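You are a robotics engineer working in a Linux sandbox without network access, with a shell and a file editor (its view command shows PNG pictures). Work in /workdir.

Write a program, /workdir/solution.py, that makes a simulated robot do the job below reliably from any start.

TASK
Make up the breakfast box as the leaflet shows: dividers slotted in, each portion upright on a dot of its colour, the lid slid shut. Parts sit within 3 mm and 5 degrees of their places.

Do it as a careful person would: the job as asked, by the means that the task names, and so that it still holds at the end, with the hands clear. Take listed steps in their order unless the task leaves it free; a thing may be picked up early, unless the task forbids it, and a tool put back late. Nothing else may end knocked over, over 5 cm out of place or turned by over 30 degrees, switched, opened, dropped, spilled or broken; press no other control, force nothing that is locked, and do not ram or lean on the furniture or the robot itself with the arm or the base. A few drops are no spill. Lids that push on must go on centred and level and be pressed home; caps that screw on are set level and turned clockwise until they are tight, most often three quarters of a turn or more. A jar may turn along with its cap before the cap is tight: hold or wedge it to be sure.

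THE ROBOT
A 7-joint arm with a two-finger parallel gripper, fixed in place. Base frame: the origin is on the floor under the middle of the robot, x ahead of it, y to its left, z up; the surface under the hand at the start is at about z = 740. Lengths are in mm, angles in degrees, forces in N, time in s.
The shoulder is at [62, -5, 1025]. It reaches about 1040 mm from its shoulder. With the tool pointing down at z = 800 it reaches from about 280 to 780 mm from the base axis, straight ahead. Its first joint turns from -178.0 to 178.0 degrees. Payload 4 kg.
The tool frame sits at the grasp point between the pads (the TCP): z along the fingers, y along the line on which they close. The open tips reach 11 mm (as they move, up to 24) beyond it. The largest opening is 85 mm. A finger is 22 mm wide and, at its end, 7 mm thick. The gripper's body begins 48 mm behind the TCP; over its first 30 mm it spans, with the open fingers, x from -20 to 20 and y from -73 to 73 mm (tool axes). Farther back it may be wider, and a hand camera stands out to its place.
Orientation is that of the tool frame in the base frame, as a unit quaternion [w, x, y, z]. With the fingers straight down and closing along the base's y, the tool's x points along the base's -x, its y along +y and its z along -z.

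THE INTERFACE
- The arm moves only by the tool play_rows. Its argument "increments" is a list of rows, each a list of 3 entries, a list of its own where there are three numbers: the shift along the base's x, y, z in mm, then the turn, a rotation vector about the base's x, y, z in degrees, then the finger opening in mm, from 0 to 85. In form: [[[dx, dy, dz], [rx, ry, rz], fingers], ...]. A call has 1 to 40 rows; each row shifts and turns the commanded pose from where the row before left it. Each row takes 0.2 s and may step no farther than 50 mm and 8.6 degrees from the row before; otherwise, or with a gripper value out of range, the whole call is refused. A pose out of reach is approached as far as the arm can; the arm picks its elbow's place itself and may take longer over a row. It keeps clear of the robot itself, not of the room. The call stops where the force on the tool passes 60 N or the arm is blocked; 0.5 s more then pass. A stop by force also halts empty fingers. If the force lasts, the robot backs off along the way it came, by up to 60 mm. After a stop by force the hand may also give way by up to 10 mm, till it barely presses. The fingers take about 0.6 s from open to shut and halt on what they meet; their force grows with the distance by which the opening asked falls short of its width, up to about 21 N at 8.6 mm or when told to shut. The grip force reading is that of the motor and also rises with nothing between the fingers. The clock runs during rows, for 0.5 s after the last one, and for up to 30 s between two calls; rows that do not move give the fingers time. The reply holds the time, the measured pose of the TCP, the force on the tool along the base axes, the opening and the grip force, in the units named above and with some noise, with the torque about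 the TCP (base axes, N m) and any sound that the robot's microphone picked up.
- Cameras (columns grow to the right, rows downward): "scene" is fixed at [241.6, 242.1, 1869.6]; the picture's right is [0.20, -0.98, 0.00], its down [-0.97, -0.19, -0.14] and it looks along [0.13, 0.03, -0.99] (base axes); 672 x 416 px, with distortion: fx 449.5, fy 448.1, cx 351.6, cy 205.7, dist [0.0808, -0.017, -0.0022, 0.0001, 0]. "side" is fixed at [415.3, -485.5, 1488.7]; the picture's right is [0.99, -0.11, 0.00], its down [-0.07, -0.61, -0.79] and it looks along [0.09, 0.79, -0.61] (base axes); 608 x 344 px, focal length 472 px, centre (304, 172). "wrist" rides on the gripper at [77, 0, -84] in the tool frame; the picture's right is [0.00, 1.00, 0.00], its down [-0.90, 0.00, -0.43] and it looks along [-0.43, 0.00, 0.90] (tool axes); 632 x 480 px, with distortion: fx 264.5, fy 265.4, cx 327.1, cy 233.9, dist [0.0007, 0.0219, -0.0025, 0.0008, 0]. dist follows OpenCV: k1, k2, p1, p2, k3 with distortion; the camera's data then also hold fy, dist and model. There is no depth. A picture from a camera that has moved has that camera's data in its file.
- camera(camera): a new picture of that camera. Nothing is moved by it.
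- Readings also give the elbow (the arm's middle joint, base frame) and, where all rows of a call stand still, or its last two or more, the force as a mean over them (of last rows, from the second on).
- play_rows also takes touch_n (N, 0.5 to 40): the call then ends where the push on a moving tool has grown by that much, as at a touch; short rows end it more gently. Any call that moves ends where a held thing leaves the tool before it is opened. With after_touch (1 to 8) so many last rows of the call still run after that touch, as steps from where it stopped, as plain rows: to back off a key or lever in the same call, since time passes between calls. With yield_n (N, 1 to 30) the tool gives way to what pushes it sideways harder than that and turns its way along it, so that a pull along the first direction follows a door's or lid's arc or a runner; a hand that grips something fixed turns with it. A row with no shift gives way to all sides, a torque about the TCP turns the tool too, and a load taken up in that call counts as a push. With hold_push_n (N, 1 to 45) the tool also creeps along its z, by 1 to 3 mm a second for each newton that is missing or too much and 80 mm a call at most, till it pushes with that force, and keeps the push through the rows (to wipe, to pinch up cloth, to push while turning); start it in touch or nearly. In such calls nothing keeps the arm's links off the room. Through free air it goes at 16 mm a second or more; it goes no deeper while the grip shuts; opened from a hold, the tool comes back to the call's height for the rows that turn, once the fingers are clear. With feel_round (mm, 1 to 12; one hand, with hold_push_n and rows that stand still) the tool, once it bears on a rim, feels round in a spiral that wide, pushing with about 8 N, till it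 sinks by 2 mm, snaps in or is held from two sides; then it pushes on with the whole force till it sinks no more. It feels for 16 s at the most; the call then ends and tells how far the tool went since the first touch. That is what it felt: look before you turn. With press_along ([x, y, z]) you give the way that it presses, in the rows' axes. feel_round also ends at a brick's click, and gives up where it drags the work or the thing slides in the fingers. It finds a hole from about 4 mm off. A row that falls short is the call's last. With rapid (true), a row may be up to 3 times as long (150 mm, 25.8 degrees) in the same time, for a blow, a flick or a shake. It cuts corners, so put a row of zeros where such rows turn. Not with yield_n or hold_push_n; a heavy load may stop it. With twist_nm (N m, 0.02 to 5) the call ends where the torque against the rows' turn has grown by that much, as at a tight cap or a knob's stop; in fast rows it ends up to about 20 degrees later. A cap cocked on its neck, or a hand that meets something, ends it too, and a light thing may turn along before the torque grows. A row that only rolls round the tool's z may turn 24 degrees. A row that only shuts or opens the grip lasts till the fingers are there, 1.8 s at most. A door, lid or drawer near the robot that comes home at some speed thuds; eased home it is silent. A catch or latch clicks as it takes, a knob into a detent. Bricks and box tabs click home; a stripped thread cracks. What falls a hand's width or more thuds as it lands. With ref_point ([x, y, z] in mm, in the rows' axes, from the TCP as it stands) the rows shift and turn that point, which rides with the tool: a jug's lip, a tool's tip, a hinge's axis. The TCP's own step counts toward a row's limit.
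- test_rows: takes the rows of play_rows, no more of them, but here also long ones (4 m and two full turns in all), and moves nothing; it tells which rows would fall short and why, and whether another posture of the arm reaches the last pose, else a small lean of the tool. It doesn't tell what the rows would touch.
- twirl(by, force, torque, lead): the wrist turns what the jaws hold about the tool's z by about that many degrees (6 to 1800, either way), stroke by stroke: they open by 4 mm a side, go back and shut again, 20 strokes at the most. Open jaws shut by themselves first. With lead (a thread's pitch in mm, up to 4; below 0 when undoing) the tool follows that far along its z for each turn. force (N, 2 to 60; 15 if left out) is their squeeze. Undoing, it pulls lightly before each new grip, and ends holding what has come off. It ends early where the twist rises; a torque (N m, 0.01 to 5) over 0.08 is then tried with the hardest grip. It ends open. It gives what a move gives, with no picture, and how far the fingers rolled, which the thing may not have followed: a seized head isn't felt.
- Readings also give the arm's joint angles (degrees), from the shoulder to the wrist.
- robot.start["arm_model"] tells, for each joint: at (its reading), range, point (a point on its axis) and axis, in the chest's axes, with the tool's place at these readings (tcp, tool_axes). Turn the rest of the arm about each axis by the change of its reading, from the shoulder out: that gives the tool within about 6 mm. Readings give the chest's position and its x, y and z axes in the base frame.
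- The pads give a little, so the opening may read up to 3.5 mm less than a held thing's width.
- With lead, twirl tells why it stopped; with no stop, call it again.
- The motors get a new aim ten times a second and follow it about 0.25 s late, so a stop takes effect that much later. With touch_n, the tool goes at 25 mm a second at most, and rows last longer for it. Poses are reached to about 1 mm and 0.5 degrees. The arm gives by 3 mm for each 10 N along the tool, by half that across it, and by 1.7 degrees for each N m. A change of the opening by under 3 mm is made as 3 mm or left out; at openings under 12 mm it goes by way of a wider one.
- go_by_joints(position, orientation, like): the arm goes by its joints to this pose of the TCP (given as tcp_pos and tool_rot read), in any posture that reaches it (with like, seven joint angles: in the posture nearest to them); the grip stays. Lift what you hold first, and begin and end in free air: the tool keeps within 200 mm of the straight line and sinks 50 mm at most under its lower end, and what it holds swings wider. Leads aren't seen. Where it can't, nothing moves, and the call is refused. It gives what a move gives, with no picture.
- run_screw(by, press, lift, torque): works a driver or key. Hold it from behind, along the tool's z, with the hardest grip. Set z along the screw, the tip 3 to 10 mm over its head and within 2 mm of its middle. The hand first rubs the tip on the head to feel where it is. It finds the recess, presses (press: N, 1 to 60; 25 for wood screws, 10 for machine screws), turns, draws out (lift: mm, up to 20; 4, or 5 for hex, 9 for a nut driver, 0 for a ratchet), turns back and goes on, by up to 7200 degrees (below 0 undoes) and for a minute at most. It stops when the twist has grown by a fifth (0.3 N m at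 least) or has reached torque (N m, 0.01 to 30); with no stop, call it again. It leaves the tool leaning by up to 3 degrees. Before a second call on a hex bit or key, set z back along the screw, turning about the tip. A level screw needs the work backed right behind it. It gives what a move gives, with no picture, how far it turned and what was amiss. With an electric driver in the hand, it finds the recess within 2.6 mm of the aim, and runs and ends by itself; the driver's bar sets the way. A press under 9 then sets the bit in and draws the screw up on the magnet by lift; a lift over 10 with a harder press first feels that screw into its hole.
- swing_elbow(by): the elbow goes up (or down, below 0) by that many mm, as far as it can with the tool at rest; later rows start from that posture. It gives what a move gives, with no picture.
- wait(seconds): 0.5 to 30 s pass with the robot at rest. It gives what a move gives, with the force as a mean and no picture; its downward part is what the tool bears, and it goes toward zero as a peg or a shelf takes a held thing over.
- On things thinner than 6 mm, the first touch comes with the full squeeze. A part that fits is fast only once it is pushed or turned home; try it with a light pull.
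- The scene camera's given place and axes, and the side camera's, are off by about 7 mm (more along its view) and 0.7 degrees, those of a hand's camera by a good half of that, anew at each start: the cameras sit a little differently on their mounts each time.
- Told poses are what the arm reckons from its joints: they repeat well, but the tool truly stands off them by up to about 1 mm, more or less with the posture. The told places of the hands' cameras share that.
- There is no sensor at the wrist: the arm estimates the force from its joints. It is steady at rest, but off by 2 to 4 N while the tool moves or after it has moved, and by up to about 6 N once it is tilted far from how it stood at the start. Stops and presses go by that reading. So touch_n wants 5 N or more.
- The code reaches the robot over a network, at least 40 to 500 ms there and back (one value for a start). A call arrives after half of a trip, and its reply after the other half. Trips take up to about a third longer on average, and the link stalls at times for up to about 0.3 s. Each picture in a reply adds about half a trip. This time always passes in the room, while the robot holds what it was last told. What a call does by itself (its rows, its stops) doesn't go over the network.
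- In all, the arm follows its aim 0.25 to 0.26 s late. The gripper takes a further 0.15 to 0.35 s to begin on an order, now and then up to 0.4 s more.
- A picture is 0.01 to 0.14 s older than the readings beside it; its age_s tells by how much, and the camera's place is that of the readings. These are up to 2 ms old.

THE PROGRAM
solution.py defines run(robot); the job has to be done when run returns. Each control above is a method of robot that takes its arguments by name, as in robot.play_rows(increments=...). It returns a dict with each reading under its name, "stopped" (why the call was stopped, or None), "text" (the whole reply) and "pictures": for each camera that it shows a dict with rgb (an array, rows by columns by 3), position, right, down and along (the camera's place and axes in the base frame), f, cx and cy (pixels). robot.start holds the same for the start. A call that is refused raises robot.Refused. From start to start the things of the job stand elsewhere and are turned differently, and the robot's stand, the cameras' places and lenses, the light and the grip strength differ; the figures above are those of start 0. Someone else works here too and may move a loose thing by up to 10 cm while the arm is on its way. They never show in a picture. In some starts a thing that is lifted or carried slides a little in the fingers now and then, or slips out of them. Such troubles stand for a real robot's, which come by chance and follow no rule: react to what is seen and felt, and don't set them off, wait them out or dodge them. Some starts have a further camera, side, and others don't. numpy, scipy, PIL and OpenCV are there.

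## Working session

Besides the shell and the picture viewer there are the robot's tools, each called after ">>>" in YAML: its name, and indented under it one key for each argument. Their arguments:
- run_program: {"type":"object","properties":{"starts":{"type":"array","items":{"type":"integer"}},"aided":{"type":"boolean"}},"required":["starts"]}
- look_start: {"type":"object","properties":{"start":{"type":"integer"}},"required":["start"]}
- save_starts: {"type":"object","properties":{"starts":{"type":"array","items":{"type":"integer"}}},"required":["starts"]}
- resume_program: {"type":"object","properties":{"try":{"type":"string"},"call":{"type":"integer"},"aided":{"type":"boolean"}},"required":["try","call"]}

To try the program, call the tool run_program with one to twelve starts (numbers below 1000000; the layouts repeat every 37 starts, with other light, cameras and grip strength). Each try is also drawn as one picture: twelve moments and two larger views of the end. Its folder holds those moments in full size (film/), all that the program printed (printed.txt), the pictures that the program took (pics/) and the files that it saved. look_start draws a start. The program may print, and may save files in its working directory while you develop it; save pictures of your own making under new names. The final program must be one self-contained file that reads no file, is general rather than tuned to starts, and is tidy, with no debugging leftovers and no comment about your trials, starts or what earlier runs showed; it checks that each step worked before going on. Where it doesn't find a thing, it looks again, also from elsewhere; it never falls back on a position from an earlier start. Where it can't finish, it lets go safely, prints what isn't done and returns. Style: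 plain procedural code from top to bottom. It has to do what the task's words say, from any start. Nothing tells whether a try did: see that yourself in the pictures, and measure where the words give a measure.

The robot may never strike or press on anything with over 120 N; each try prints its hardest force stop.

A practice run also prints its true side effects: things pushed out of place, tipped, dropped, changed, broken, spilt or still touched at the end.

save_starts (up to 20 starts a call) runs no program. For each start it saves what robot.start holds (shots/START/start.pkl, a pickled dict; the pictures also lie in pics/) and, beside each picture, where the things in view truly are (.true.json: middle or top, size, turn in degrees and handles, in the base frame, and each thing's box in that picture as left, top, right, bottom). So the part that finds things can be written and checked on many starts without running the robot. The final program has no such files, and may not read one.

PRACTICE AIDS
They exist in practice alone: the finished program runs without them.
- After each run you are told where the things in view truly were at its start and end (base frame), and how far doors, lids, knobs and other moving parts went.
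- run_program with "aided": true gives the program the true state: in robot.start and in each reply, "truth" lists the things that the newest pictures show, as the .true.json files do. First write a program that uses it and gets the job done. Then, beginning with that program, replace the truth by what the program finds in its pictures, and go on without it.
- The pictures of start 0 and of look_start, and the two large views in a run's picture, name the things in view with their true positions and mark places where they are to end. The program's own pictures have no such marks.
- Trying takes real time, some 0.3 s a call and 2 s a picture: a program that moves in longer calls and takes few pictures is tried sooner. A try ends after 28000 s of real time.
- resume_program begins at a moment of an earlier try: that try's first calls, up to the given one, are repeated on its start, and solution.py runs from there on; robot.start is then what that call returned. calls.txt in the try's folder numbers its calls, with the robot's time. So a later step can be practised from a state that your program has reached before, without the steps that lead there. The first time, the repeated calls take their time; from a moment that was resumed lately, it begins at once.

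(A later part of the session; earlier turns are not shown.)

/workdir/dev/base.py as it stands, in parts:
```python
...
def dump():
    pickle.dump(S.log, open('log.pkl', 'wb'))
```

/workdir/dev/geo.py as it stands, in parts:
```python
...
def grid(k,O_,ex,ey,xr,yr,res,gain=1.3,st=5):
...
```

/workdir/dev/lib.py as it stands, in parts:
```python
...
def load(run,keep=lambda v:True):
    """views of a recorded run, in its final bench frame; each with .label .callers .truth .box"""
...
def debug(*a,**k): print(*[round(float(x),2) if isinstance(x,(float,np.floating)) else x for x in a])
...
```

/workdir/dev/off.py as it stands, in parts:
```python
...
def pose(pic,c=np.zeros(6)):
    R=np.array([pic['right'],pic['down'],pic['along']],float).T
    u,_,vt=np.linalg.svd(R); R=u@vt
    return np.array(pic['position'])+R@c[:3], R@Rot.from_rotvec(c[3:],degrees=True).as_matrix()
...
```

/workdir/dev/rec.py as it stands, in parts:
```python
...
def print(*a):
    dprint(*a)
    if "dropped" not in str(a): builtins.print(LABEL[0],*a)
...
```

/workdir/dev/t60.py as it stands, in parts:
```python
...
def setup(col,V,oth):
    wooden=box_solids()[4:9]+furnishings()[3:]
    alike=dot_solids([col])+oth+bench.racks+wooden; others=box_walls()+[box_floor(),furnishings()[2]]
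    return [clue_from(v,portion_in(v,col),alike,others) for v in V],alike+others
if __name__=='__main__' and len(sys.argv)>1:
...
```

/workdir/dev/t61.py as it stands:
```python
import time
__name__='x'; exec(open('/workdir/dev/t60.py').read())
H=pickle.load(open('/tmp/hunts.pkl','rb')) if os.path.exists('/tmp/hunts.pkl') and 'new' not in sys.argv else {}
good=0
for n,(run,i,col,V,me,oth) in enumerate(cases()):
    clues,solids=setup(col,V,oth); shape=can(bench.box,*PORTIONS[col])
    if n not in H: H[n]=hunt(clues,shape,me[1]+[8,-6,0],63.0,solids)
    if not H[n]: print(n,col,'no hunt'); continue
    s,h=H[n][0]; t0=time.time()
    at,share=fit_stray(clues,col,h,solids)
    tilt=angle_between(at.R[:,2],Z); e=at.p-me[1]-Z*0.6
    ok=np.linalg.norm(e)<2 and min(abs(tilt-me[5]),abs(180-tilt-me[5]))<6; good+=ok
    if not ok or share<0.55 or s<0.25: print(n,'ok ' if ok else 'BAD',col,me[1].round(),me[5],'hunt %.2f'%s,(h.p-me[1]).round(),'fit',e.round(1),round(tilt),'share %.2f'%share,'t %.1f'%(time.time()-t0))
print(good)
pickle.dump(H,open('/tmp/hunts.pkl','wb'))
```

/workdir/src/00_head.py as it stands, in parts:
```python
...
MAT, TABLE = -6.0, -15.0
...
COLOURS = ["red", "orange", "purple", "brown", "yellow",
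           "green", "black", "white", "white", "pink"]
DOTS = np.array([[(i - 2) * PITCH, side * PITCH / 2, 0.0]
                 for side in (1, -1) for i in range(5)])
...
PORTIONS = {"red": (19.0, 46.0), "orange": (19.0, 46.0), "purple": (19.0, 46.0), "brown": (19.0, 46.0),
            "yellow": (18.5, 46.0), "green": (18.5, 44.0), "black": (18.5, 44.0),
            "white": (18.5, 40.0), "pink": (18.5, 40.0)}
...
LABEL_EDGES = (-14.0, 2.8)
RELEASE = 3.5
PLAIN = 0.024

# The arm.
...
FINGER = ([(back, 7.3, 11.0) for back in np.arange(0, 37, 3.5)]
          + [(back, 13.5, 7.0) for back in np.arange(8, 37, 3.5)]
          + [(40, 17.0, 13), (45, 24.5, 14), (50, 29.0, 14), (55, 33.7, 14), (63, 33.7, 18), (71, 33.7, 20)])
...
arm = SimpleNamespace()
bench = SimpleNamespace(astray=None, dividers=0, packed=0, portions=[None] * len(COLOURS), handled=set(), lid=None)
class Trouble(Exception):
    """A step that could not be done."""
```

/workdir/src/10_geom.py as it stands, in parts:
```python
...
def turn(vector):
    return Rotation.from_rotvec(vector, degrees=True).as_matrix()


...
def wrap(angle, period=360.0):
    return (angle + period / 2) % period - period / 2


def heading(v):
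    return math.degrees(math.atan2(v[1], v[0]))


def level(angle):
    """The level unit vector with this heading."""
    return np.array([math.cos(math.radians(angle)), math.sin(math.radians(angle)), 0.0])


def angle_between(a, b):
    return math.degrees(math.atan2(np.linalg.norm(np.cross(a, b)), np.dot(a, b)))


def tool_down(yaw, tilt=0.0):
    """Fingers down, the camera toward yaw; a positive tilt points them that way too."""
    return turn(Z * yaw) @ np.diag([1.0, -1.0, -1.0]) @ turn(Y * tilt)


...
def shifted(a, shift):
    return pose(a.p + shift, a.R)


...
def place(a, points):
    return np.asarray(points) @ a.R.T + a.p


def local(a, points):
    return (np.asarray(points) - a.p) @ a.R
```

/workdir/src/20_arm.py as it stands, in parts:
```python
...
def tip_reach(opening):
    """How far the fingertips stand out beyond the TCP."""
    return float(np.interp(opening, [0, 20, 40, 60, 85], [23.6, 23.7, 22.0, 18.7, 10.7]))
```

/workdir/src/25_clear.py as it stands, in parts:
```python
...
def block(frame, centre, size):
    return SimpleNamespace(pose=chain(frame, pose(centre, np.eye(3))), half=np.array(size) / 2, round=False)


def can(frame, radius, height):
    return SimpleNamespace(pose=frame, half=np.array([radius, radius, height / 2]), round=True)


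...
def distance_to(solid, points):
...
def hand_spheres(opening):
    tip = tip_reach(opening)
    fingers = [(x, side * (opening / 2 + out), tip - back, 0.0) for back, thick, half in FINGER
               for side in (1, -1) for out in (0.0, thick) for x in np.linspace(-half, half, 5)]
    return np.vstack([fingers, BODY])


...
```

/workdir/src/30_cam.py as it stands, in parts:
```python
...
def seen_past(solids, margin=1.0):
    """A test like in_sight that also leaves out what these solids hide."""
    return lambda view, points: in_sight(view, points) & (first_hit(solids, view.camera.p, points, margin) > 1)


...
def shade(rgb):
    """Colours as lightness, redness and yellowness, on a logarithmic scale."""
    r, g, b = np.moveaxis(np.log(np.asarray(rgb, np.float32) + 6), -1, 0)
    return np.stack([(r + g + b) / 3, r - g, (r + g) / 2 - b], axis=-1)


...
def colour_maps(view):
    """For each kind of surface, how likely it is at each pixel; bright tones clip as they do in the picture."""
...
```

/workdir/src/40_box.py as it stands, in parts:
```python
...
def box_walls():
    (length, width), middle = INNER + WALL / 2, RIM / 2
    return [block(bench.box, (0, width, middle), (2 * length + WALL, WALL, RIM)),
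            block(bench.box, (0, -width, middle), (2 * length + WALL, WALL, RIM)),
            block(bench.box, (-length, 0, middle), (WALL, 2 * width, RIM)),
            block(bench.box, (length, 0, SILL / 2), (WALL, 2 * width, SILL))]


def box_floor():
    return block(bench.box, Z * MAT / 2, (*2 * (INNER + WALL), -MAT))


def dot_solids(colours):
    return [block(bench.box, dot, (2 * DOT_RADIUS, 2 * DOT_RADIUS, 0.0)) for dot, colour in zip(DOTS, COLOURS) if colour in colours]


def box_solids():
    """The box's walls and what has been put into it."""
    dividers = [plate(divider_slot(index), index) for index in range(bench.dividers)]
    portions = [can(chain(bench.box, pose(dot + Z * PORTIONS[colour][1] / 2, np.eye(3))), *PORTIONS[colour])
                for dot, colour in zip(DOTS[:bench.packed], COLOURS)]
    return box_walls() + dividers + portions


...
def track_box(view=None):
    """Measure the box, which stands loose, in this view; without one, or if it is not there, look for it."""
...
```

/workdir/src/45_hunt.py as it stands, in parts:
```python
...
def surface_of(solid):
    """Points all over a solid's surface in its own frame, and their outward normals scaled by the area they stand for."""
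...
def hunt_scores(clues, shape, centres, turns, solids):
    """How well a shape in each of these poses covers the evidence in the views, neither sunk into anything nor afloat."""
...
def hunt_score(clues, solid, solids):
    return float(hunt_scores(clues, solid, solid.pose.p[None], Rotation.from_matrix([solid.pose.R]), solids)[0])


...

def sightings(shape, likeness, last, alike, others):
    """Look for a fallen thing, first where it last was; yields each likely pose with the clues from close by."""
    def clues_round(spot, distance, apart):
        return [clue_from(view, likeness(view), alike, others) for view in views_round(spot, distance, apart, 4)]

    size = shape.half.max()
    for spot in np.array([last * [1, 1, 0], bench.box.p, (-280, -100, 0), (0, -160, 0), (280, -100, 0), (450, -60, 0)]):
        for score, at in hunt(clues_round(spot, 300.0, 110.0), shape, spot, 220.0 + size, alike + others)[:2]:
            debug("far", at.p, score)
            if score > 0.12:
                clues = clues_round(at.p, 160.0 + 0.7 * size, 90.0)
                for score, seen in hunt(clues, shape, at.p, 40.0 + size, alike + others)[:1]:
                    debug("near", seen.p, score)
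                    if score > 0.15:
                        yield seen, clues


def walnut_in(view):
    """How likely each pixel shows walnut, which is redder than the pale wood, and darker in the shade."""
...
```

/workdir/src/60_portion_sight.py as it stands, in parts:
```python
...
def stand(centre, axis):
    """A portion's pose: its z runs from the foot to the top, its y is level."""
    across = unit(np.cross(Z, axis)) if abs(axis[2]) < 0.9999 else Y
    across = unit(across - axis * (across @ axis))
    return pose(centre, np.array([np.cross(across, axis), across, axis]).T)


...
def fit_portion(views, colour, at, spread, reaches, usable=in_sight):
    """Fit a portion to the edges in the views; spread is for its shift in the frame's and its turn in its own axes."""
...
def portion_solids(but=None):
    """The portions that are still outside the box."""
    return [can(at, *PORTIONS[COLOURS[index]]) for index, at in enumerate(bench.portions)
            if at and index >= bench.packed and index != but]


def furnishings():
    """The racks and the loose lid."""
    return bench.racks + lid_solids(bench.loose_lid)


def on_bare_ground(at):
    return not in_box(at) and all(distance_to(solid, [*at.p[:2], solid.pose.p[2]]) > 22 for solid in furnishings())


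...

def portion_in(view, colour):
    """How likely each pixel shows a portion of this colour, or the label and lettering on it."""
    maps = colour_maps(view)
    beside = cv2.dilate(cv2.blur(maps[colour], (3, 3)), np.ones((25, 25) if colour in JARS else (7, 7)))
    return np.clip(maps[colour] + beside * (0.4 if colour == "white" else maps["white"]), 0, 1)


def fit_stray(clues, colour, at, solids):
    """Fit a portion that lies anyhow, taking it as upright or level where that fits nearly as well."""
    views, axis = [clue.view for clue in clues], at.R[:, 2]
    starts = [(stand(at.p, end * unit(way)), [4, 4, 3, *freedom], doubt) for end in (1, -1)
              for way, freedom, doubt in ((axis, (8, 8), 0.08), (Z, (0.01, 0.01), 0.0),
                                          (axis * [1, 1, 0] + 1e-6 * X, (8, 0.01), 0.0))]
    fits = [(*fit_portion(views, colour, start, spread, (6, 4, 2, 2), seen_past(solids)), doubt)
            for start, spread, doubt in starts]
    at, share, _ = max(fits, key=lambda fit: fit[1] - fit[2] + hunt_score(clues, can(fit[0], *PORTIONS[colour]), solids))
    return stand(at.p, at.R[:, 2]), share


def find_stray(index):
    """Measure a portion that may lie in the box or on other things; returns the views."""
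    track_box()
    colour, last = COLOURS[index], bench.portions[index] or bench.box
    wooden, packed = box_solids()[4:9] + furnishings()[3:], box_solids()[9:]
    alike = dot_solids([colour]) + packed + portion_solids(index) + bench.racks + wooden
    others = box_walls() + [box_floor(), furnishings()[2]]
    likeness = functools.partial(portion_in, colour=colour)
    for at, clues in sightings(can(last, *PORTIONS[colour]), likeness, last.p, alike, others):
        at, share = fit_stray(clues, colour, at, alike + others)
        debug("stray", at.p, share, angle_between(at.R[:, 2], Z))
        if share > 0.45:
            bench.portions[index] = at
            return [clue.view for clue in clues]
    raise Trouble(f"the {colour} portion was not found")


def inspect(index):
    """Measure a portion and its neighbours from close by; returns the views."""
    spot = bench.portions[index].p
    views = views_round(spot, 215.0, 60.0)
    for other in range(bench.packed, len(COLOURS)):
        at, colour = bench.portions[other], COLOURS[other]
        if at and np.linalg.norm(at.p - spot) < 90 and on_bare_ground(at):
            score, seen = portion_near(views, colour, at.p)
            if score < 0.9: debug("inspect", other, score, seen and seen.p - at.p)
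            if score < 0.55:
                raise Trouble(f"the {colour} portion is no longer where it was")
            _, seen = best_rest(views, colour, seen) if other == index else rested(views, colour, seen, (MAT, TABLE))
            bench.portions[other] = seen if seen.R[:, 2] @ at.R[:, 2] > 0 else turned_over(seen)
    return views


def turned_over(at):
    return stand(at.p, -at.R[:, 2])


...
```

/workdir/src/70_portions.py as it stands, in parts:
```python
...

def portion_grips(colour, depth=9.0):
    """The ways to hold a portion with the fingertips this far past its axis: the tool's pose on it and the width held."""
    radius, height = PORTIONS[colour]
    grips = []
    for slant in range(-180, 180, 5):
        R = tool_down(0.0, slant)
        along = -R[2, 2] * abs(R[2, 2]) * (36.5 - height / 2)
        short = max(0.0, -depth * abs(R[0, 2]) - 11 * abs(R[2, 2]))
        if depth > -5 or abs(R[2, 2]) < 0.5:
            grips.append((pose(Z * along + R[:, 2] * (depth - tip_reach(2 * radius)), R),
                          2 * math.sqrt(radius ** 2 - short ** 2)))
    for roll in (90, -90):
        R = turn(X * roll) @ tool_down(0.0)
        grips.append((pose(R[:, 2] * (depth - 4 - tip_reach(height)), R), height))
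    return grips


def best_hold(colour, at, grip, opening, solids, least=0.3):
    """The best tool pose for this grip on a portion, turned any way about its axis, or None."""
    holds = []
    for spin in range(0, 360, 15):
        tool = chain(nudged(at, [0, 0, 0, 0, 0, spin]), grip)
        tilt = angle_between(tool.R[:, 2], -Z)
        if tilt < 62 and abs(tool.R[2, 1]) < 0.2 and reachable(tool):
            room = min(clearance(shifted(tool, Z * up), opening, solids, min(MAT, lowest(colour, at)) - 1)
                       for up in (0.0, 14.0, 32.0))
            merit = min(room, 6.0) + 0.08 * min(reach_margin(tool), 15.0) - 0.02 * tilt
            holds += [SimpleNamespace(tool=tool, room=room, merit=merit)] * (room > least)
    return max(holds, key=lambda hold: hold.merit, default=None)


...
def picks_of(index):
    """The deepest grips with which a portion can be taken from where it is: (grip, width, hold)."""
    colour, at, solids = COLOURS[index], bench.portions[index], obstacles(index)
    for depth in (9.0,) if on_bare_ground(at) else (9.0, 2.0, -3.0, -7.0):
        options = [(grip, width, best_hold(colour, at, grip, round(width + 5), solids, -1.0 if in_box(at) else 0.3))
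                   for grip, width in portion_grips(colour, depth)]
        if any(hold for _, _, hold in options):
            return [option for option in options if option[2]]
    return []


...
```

View /workdir/v/a.png

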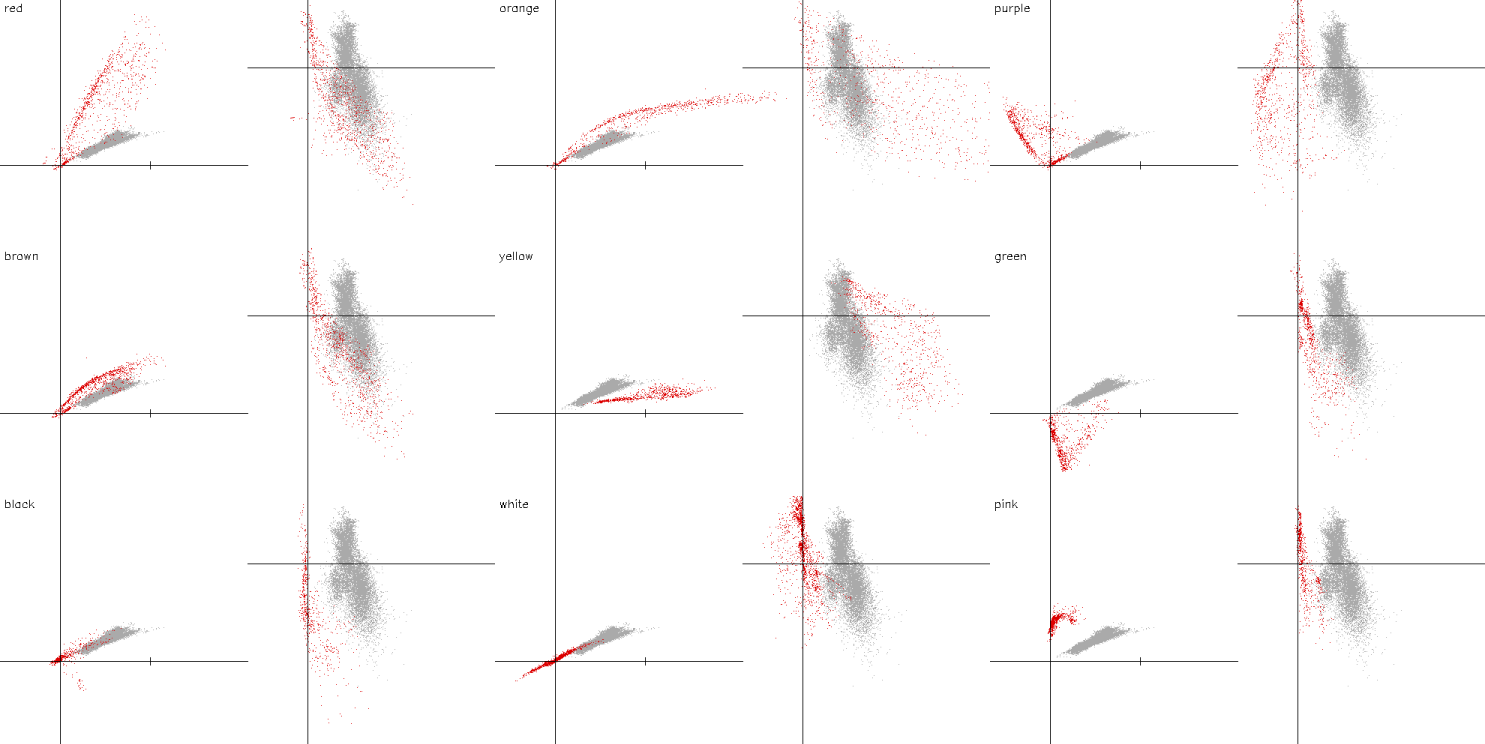

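```bash
cd /workdir && cp -r src src_bak5 && python3 - <<'EOF'
import re
s=open('src/60_portion_sight.py').read()
a=s.index('def portion_in'); b=s.index('def find_stray')
s=s[:a]+'''def portion_in(view, colour):
    """How likely each pixel shows a portion of this colour, or its label or shaded side, which have no woody tint."""
    maps, walnut = colour_maps(view), walnut_in(view)
    _, red, yellow = np.moveaxis(shade(cv2.GaussianBlur(view.rgb, (0, 0), 0.8) * arm.gain), -1, 0)
    odd = np.clip(np.max([np.abs(red - 0.035 - 0.28 * yellow) / 0.03 - 1.2, (0.2 - yellow) / 0.08], axis=0), 0, 1)
    own = odd * (walnut if colour == "brown" else maps[colour])
    beside = cv2.dilate(cv2.blur(own, (5, 5)), np.ones((25, 25)))
    foreign = sum(maps[other] for other in ("mat", "red", "orange", "purple", "yellow", "green") if other != colour)
    return np.clip(own + np.clip(3 * beside - 0.3, 0, 1) * odd * (1 - walnut) * (1 - foreign), 0, 1)


def resting_guesses(clues, colour, spot, solids):
    """Poses near a spot in which a portion lies on what is under it: the best for each slant, the likeliest first."""
    shape = can(None, *PORTIONS[colour])
    core = surface_of(can(None, shape.half[0] - 3, 2 * shape.half[2] - 6))[0]
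    plan = grid(spot[:2] - 60, spot[:2] + 60.5, 1.0, 0.0)
    relief = np.max([np.where(distance_to(solid, plan + Z * solid.pose.p[2]) < 1, solid.pose.p[2] + solid.half[2], MAT)
                     for solid in solids], axis=0)
    shifts = grid((-28, -28), (29, 29), 3.5, 0.0).reshape(-1, 3)
    axes = [Z] + [level(angle) for angle in range(0, 180, 15)]
    axes += [turn(lean * level(angle)) @ Z for lean in (24, 45, 66) for angle in range(0, 360, 30)]
    guesses = []
    for R in (stand(spot, axis).R for axis in axes):
        points = core @ R.T + shifts[:, None]
        column, row = np.int32(points[..., :2] + 60.5).transpose(2, 0, 1)
        centres = spot * [1, 1, 0] + shifts + np.outer(np.max(relief[row, column] - points[..., 2], axis=1) + 3, Z)
        scores = hunt_scores(clues, shape, centres, Rotation.from_matrix([R] * len(centres)), solids)
        guesses.append((scores.max(), pose(centres[scores.argmax()], R)))
    return [at for _, at in sorted(guesses, key=lambda guess: -guess[0])]


def fit_stray(clues, colour, at, solids):
    """Fit a portion that lies anyhow near a pose, taking it as upright or level where that fits nearly as well."""
    views, fits = [clue.view for clue in clues], []
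    guesses = resting_guesses(clues, colour, at.p, solids)
    for guess in [at] + guesses[:8] + [guess for guess in guesses[8:] if not 0.1 < guess.R[2, 2] < 0.99][:4]:
        upright, lying = guess.R[2, 2] == 1, guess.R[2, 2] == 0
        spread = [4, 4, 1.5, 0.01 if upright else 8, 0.01 if upright or lying else 8]
        for start in (guess, turned_over(guess)):
            seen, share = fit_portion(views, colour, start, spread, (6, 4, 2, 2), seen_past(solids))
            merit = share + hunt_score(clues, can(seen, *PORTIONS[colour]), solids) + 0.06 * (upright or lying)
            fits.append((merit, stand(seen.p, seen.R[:, 2]), share))
    return max(fits, key=lambda fit: fit[0])[1:]


'''+s[b:]
open('src/60_portion_sight.py','w').write(s)
EOF
python3 dev/t60.py "[1,2,3,6,9,13,19,23,27,31,43]"
```

```text
1 048_start56 orange [-60.7   37.9   28.81] 154
2 048_start56 purple [-38.03  11.07  56.81] 0
3 048_start56 brown [54.57 31.73 18.81] 90
6 048_start56 black [-128.46  -37.17   53.81] 24
9 048_start56 pink [134.58 -35.31  18.81] 90
13 048_start6 brown [52.06 31.38 22.43] 0
19 048_start6 pink [133.93 -36.7   18.43] 90
23 048_start51 brown [48.02 33.45 44.79] 90
27 048_start51 white [-41.7  -19.72  51.79] 22
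31 048_start95 orange [-59.59  30.47  18.97] 90
43 048_start105 brown [99.42 19.76 52.61] 90
```

View /workdir/v/a.png

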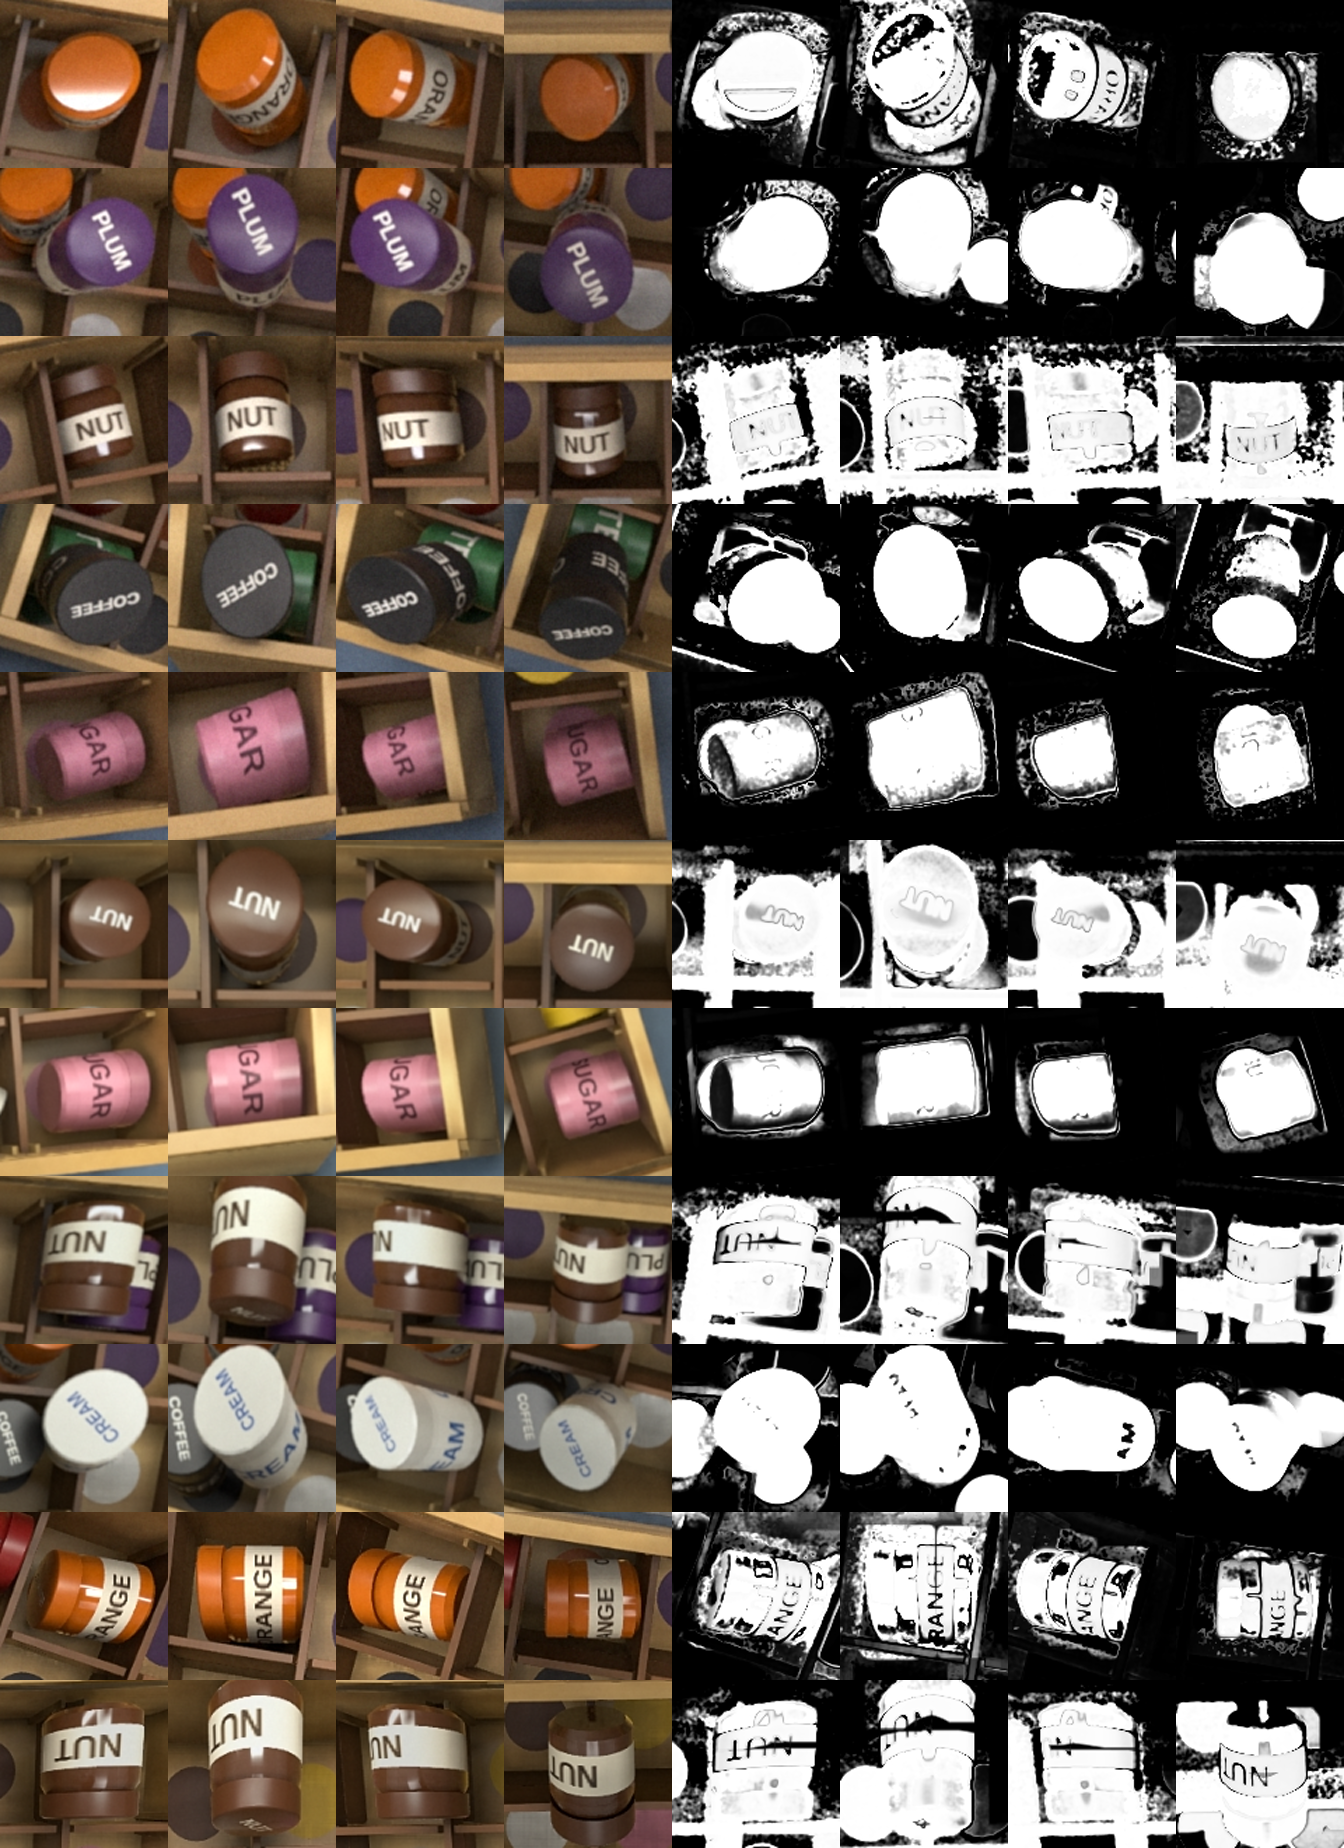

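```bash
cd /workdir && python3 - <<'EOF'
s=open('src/60_portion_sight.py').read()
s=s.replace('''cv2.GaussianBlur(view.rgb, (0, 0), 0.8) * arm.gain), -1, 0)
    odd = np.clip(np.max([np.abs(red - 0.035 - 0.28 * yellow) / 0.03 - 1.2, (0.2 - yellow) / 0.08], axis=0), 0, 1)''','''cv2.GaussianBlur(view.rgb, (0, 0), 1.3) * arm.gain), -1, 0)
    odd = np.max([np.abs(red - 0.035 - 0.3 * yellow) / 0.03 - 1.4, (0.2 - yellow) / 0.08, (yellow - 0.9) / 0.1], axis=0)
    odd = np.clip(odd, 0, 1)''')
open('src/60_portion_sight.py','w').write(s)
s=open('dev/t61.py').read()
s=s.replace("    clues,solids=setup","    if n%2!=int(sys.argv[1]): continue\n    clues,solids=setup").replace("/tmp/hunts.pkl'","/tmp/hunts.pkl'+sys.argv[1]").replace("np.linalg.norm(e)<2 ","np.linalg.norm(e)<2.6 ").replace("or s<0.25","or s<0.1")
open('dev/t61.py','w').write(s)
EOF
export OMP_NUM_THREADS=1; time (python3 dev/t61.py 0 new > /tmp/o0 & python3 dev/t61.py 1 new > /tmp/o1; wait; cat /tmp/o0 /tmp/o1)
```

```text
6 BAD black [-128.  -37.   54.] 24 hunt 0.22 [ 2. -5. -3.] fit [-0.  -4.3 -1.9] 173 share 0.56 t 11.1
8 BAD white [ 4. 32. 19.] 90 hunt 0.61 [-46.  55.  65.] fit [-55.4  56.1  51.1] 90 share 0.45 t 10.8
36 BAD black [-136.  -43.   47.] 90 hunt 0.41 [-3. -0. -1.] fit [-0.5 -0.3 -1.3] 121 share 0.47 t 10.8
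22
3 BAD brown [55. 32. 19.] 90 hunt 0.30 [ 78. -66.  12.] fit [ 75.6 -66.    9.2] 164 share 0.50 t 10.1
13 BAD brown [52. 31. 22.] 0 hunt 0.28 [ 66. -65.  34.] fit [ 66.1 -67.7  23.3] 90 share 0.32 t 10.3
23 BAD brown [48. 33. 45.] 90 hunt 0.28 [ 0. -2.  1.] fit [ 1.1 -1.7 -0. ] 119 share 0.41 t 10.9
33 BAD brown [71. 35. 23.] 0 hunt 0.32 [ 62. -65.  26.] fit [ 62.7 -66.8  26. ] 49 share 0.45 t 10.9
49 BAD pink [ 78. -23.  52.] 44 hunt 0.20 [-4. -1. -7.] fit [-0.5 -2.3 -1.4] 133 share 0.51 t 10.7
20
real	5m56.645s
user	11m37.527s
sys	0m5.221s
```

```bash
cd /workdir && python3 - <<'EOF'
s=open('src/60_portion_sight.py').read()
a=s.index('def find_stray'); b=s.index('def inspect')
s=s[:a]+'''def surroundings(index):
    """The known solids that may be taken for a portion by their tint, and the others."""
    leaflet = block(pose(np.zeros(3), np.eye(3)), (0, 200, 150), (500, 210, 330))
    alike = dot_solids(COLOURS) + box_solids()[4:] + portion_solids(index) + bench.racks + furnishings()[3:] + [leaflet]
    return alike, box_walls() + [box_floor(), furnishings()[2]]


def find_stray(index):
    """Measure a portion that may lie in the box or on other things; returns the views."""
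    track_box()
    colour, last = COLOURS[index], bench.portions[index] or bench.box
    alike, others = surroundings(index)
    likeness = functools.partial(portion_in, colour=colour)
    for at, clues in sightings(can(last, *PORTIONS[colour]), likeness, last.p, alike, others):
        at, share = fit_stray(clues, colour, at, alike + others)
        debug("stray", at.p, share, angle_between(at.R[:, 2], Z))
        if share > 0.42:
            bench.portions[index] = at
            return [clue.view for clue in clues]
    raise Trouble(f"the {colour} portion was not found")


'''+s[b:]
open('src/60_portion_sight.py','w').write(s)
s=open('dev/t60.py').read()
a=s.index("    wooden="); b=s.index("    return [clue_from")
s=s[:a]+"    alike,others=surroundings(0); alike=alike+oth\n"+s[b:]
open('dev/t60.py','w').write(s)
EOF
export OMP_NUM_THREADS=1; time (python3 dev/t61.py 0 new > /tmp/o0 & python3 dev/t61.py 1 new > /tmp/o1; wait; cat /tmp/o0 /tmp/o1)
```

```text
2 BAD purple [-38.  11.  57.] 0 hunt 0.10 [1. 1. 5.] fit [0.8 0.9 4.3] 12 share 0.54 t 10.2
6 BAD black [-128.  -37.   54.] 24 hunt 0.20 [ 1. -6. -3.] fit [ 2.1 -6.  -2.1] 173 share 0.57 t 10.8
16 ok  black [-89.  -8.  51.] 90 hunt 0.09 [ -5.  -3. -15.] fit [ 1.5 -1.  -0.1] 90 share 0.64 t 10.6
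22 BAD purple [73. 28. 19.] 90 hunt 0.19 [1. 0. 1.] fit [ 0.7 -2.7 -0.5] 90 share 0.80 t 10.1
36 BAD black [-136.  -43.   47.] 90 hunt 0.39 [-5.  1.  2.] fit [-3.6 -0.8  1.4] 40 share 0.42 t 10.5
44 BAD yellow [23. 25. 48.] 136 hunt 0.11 [  4.   4. -21.] fit [ 6.4 -1.4  5.9] 131 share 0.63 t 10.4
20
21 BAD orange [-62.  35.  23.] 0 hunt 0.17 [2. 8. 4.] fit [2.6 5.9 3. ] 157 share 0.50 t 9.6
23 BAD brown [48. 33. 45.] 90 hunt 0.23 [ 3. -2.  4.] fit [ 3.2 -2.6  4.2] 116 share 0.43 t 9.8
23
real	5m47.283s
user	11m21.078s
sys	0m4.314s
```

```bash
cd /workdir && python3 - <<'EOF'
s=open('src/60_portion_sight.py').read()
s=s.replace('''    for guess in [at] + guesses[:8] + [guess for guess in guesses[8:] if not 0.1 < guess.R[2, 2] < 0.99][:4]:
        upright, lying = guess.R[2, 2] == 1, guess.R[2, 2] == 0
''','''    standing = [shifted(guess, 4 * shift) for guess in guesses if guess.R[2, 2] == 1 for shift in (X, Y, -X, -Y)]
    for guess in [at] + guesses[:8] + [guess for guess in guesses[8:] if guess.R[2, 2] == 0][:3] + standing:
        upright, lying = guess.R[2, 2] == 1, guess.R[2, 2] == 0
''')
s=s.replace("last.p, alike, others):\n        at, share = fit_stray","last.p, alike, others, 0.04):\n        at, share = fit_stray")
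open('src/60_portion_sight.py','w').write(s)
s=open('src/45_hunt.py').read()
s=s.replace("def sightings(shape, likeness, last, alike, others):","def sightings(shape, likeness, last, alike, others, least=0.15):").replace("if score > 0.12:","if score > 0.8 * least:").replace("if score > 0.15:","if score > least:")
open('src/45_hunt.py','w').write(s)
s=open('dev/t61.py').read()
s=s.replace("    tilt=angle","    F[n]=(col,at,bench.box,i)\n    tilt=angle").replace("good=0","good=0;F={}")+"pickle.dump(F,open('/tmp/fits.pkl'+sys.argv[1],'wb'))\n"
open('dev/t61.py','w').write(s)
EOF
export OMP_NUM_THREADS=1; time (python3 dev/t61.py 0 > /tmp/o0 & python3 dev/t61.py 1 > /tmp/o1; wait; cat /tmp/o0 /tmp/o1); sed -n 1,33p src/40_box.py
```

```text
6 BAD black [-128.  -37.   54.] 24 hunt 0.20 [ 1. -6. -3.] fit [ 2.1 -6.  -2.1] 173 share 0.57 t 12.5
16 ok  black [-89.  -8.  51.] 90 hunt 0.09 [ -5.  -3. -15.] fit [ 1.5 -1.  -0.1] 90 share 0.64 t 12.0
22 BAD purple [73. 28. 19.] 90 hunt 0.19 [1. 0. 1.] fit [ 0.7 -2.7 -0.5] 90 share 0.80 t 12.2
36 BAD black [-136.  -43.   47.] 90 hunt 0.39 [-5.  1.  2.] fit [-3.6 -0.8  1.4] 40 share 0.42 t 12.1
44 BAD yellow [23. 25. 48.] 136 hunt 0.11 [  4.   4. -21.] fit [ 6.4 -1.4  5.9] 131 share 0.63 t 12.3
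21
23 BAD brown [48. 33. 45.] 90 hunt 0.23 [ 3. -2.  4.] fit [ 3.2 -2.6  4.2] 116 share 0.43 t 11.7
24
# ----------------------------------------------------------------- the box

def divider_size(index):
    return np.array([SHORT if index else LONG, THICK, HIGH])


def plate(at, index):
    return block(at, np.zeros(3), divider_size(index))


def divider_slot(index):
    """Where the long divider (0) and the short ones (1 to 4) belong."""
    if index == 0:
        return chain(bench.box, pose(Z * HIGH / 2, np.eye(3)))
    return chain(bench.box, pose([(index - 2.5) * PITCH, 0, HIGH / 2], turn(Z * 90)))


def box_block():
    return block(bench.box, Z * RIM / 2, (*2 * (INNER + WALL), RIM))


def box_walls():
    (length, width), middle = INNER + WALL / 2, RIM / 2
    return [block(bench.box, (0, width, middle), (2 * length + WALL, WALL, RIM)),
            block(bench.box, (0, -width, middle), (2 * length + WALL, WALL, RIM)),
            block(bench.box, (-length, 0, middle), (WALL, 2 * width, RIM)),
            block(bench.box, (length, 0, SILL / 2), (WALL, 2 * width, SILL))]


def box_floor():
    return block(bench.box, Z * MAT / 2, (*2 * (INNER + WALL), -MAT))


real	5m44.110s
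user	11m16.549s
sys	0m4.766s
```

```bash
cd /workdir && python3 - <<'EOF'
s=open('src/00_head.py').read()
s=s.replace("np.arange(8, 37, 3.5)]","np.arange(6.5, 39, 3.5)]")
s=s.replace("RELEASE = 3.5\n","RELEASE = 3.5\nASTRIDE = 28.5\n")
open('src/00_head.py','w').write(s)
s=open('src/25_clear.py').read()
s=s.replace("""for side in (1, -1) for out in (0.0, thick) for x in np.linspace(-half, half, 5)]""","""for side in (1, -1) for out in np.linspace(0, thick, 5 if back < 7 else 2)
               for x in np.linspace(-half, half, 7 if back < 7 else 5)]""")
open('src/25_clear.py','w').write(s)
s=open('src/70_portions.py').read()
a=s.index('def portion_grips'); b=s.index('def best_hold')
s=s[:a]+'''def portion_grips(colour, depth=9.0, offsets=(0.0,)):
    """Ways to hold a portion, the fingertips this far past its axis and off to the side: the tool's pose on it, the width held."""
    radius, height = PORTIONS[colour]
    pad = np.array([(x, 0, tip_reach(2 * radius) - back) for x in range(-11, 12) for back in range(20)])
    grips = []
    for slant, offset in itertools.product(range(-180, 180, 5), offsets):
        R = tool_down(0.0, slant)
        along = -R[2, 2] * abs(R[2, 2]) * (36.5 - height / 2)
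        grip = pose(Z * along + R @ [offset, 0, depth - tip_reach(2 * radius)], R)
        x, _, z = np.abs(place(grip, pad)).T
        short = x[z < height / 2 - 2].min(initial=radius)
        if short < 6.5:
            grips.append((grip, round(2 * math.sqrt(radius ** 2 - short ** 2), 1)))
    for roll in (90, -90):
        R = turn(X * roll) @ tool_down(0.0)
        grips.append((pose(R[:, 2] * (1.3 * depth - 6.7 - tip_reach(height)), R), height))
    return grips


'''+s[b:]
s=s.replace("SimpleNamespace(tool=tool, room=room, merit=merit)","SimpleNamespace(tool=tool, opening=opening, room=room, merit=merit)")
a=s.index('    for depth in (9.0,) if on_bare'); b=s.index('        if any(hold for')
s=s[:a]+'''    tight = [(depth, offsets, 2.5) for depth in (9.0, 2.0, -4.5) for offsets in ((0.0,), (-13.0, -7.0, 7.0, 13.0))]
    for depth, offsets, slack in [(9.0, (0.0,), 5.0)] + tight * (not on_bare_ground(at)):
        options = [(grip, width, best_hold(colour, at, grip, width + slack, solids))
                   for grip, width in portion_grips(colour, depth, offsets)]
'''+s[b:]
open('src/70_portions.py','w').write(s)
EOF
cat > dev/t63.py <<'EOF'
import time
exec(open('/workdir/dev/lib.py').read())
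F={**pickle.load(open('/tmp/fits.pkl0','rb')),**pickle.load(open('/tmp/fits.pkl1','rb'))}
for r,run in enumerate(('048_start56','048_start6','048_start51','048_start95','048_start105')):
    load(run,lambda v:False)
    for n in range(10*r,10*r+10):
        col,at,bench.box,i=F[n]; bench.packed=0; bench.portions=[None]*10; bench.portions[i]=at
        t=time.time(); P=picks_of(i); q=min((local(bench.box,at.p)-d for d in DOTS),key=np.linalg.norm)
        b=max(P,key=lambda p:p[2].merit,default=None)
        print(n,col,at.p.round(),q.round()[:2],'tilt',round(angle_between(at.R[:,2],Z)),'head',round(wrap(heading(at.R[:,2]@bench.box.R),180)),len(P),b and (b[1],round(b[2].room,1),round(angle_between(b[2].tool.R[:,2],-Z))),'t',round(time.time()-t))
EOF
python3 dev/t63.py
```

```text
0 red [-130.   27.   23.] [-2. -7.] tilt 0 head -61 1 (38.0, 0.6, 0) t 5
1 orange [-60.  38.  29.] [4. 5.] tilt 155 head -11 0 None t 3
2 purple [-38.  11.  57.] [ 26. -22.] tilt 0 head 65 24 (38.0, 18.2, 0) t 1
3 brown [54. 32. 19.] [-9. -1.] tilt 90 head -85 0 None t 1
4 yellow [121.  31.  23.] [-6. -2.] tilt 0 head 35 11 (37.0, 1.5, 10) t 5
5 green [-123.  -25.   18.] [5. 6.] tilt 90 head 0 0 None t 3
6 black [-126.  -43.   52.] [  2. -12.] tilt 173 head 3 48 (36.8, 3.8, 7) t 6
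7 white [-75. -27.  18.] [-11.   4.] tilt 90 head 89 0 None t 2
8 white [ 3. 31. 19.] [ 3. -2.] tilt 90 head 90 0 None t 1
9 pink [134. -36.  18.] [ 7. -4.] tilt 90 head 9 0 None t 3
10 red [-128.   37.   23.] [-1.  4.] tilt 0 head -68 5 (38.0, 1.2, 30) t 5
11 orange [-61. -35.  19.] [ 3. -3.] tilt 90 head -26 0 None t 2
12 purple [-63.  33.  19.] [1. 1.] tilt 90 head 0 0 None t 1
13 brown [54. 30. 23.] [-11.  -1.] tilt 0 head -43 9 (38.0, 5.4, 5) t 6
14 yellow [139.  27.  18.] [10. -4.] tilt 90 head -86 0 None t 1
15 green [-125.  -37.   26.] [ 3. -6.] tilt 118 head -9 0 None t 2
16 black [-88.  -9.  52.] [-24.  22.] tilt 90 head 38 22 (37.0, 7.3, 10) t 0
17 white [  7. -40.  18.] [ 7. -8.] tilt 90 head -5 0 None t 3
18 white [ 67. -35.  18.] [ 3. -2.] tilt 90 head -35 0 None t 2
19 pink [135. -37.  18.] [ 8. -4.] tilt 90 head 2 0 None t 2
20 red [-217.   40.   13.] [-89.   8.] tilt 90 head 1 15 (38.0, 11.3, 0) t 0
21 orange [-62.  35.  23.] [2. 3.] tilt 0 head -85 2 (38.0, 0.5, 15) t 5
22 purple [74. 25. 19.] [10. -7.] tilt 90 head -90 0 None t 2
23 brown [51. 31. 50.] [-13.  -1.] tilt 116 head 74 6 (38.0, 6.9, 6) t 0
24 yellow [132.  41.  23.] [4. 9.] tilt 0 head 21 4 (36.8, 0.6, 0) t 9
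25 green [-136.  -21.   22.] [-8. 11.] tilt 0 head -87 1 (36.9, 0.5, 5) t 6
26 black [-74. -26.  22.] [-10.   6.] tilt 180 head 64 4 (37.0, 0.4, 5) t 7
27 white [-41. -19.  53.] [23. 12.] tilt 158 head -1 31 (37.0, 8.4, 2) t 1
28 white [ 62. -21.  18.] [-2. 10.] tilt 90 head 0 0 None t 3
29 pink [120. -21.  20.] [-8. 11.] tilt 0 head -45 2 (36.9, 0.4, 20) t 6
30 red [-121.   38.   19.] [7. 5.] tilt 90 head -1 0 None t 2
31 orange [-59.  30.  19.] [ 5. -2.] tilt 90 head 8 0 None t 3
32 purple [-58. -37.  19.] [ 6. -5.] tilt 90 head 84 0 None t 2
33 brown [71. 35. 24.] [7. 3.] tilt 180 head -19 2 (38.0, 0.3, 5) t 5
34 yellow [129.  34.  18.] [1. 2.] tilt 90 head 5 0 None t 3
35 green [-121.  -24.   19.] [8. 7.] tilt 90 head 0 0 None t 2
36 black [-140.  -44.   49.] [-11. -12.] tilt 40 head 9 12 (36.9, 1.7, 45) t 4
37 white [ -9. -22.  18.] [-9.  9.] tilt 90 head -90 0 None t 2
38 white [ 54. -25.  18.] [-9.  7.] tilt 90 head -2 0 None t 3
39 pink [135. -27.  18.] [8. 4.] tilt 90 head 8 0 None t 3
40 red [-110.   48.   19.] [11. -6.] tilt 90 head -89 0 None t 1
41 orange [-51.  47.  18.] [6. 1.] tilt 90 head 73 0 None t 2
42 purple [-5. 36. 19.] [-12.  -2.] tilt 89 head -90 0 None t 2
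43 brown [100.  19.  53.] [31. -3.] tilt 90 head 90 4 (38.0, 16.9, 5) t 0
44 yellow [29. 24. 54.] [24. -9.] tilt 131 head 2 42 (37.0, 4.7, 21) t 0
45 green [-137.   -2.   22.] [-8.  4.] tilt 180 head 7 1 (37.0, 0.6, 0) t 7
46 black [-102.   -2.   52.] [26.  9.] tilt 90 head -85 8 (37.0, 12.4, 0) t 0
47 white [-34. -24.  54.] [-31.  -2.] tilt 180 head 31 17 (37.0, 6.6, 0) t 1
48 white [ 51. -39.  20.] [-9. -4.] tilt 180 head -47 2 (37.0, 0.4, 0) t 6
49 pink [ 79. -23.  52.] [16. 16.] tilt 136 head -14 41 (37.0, 12.2, 1) t 0
```

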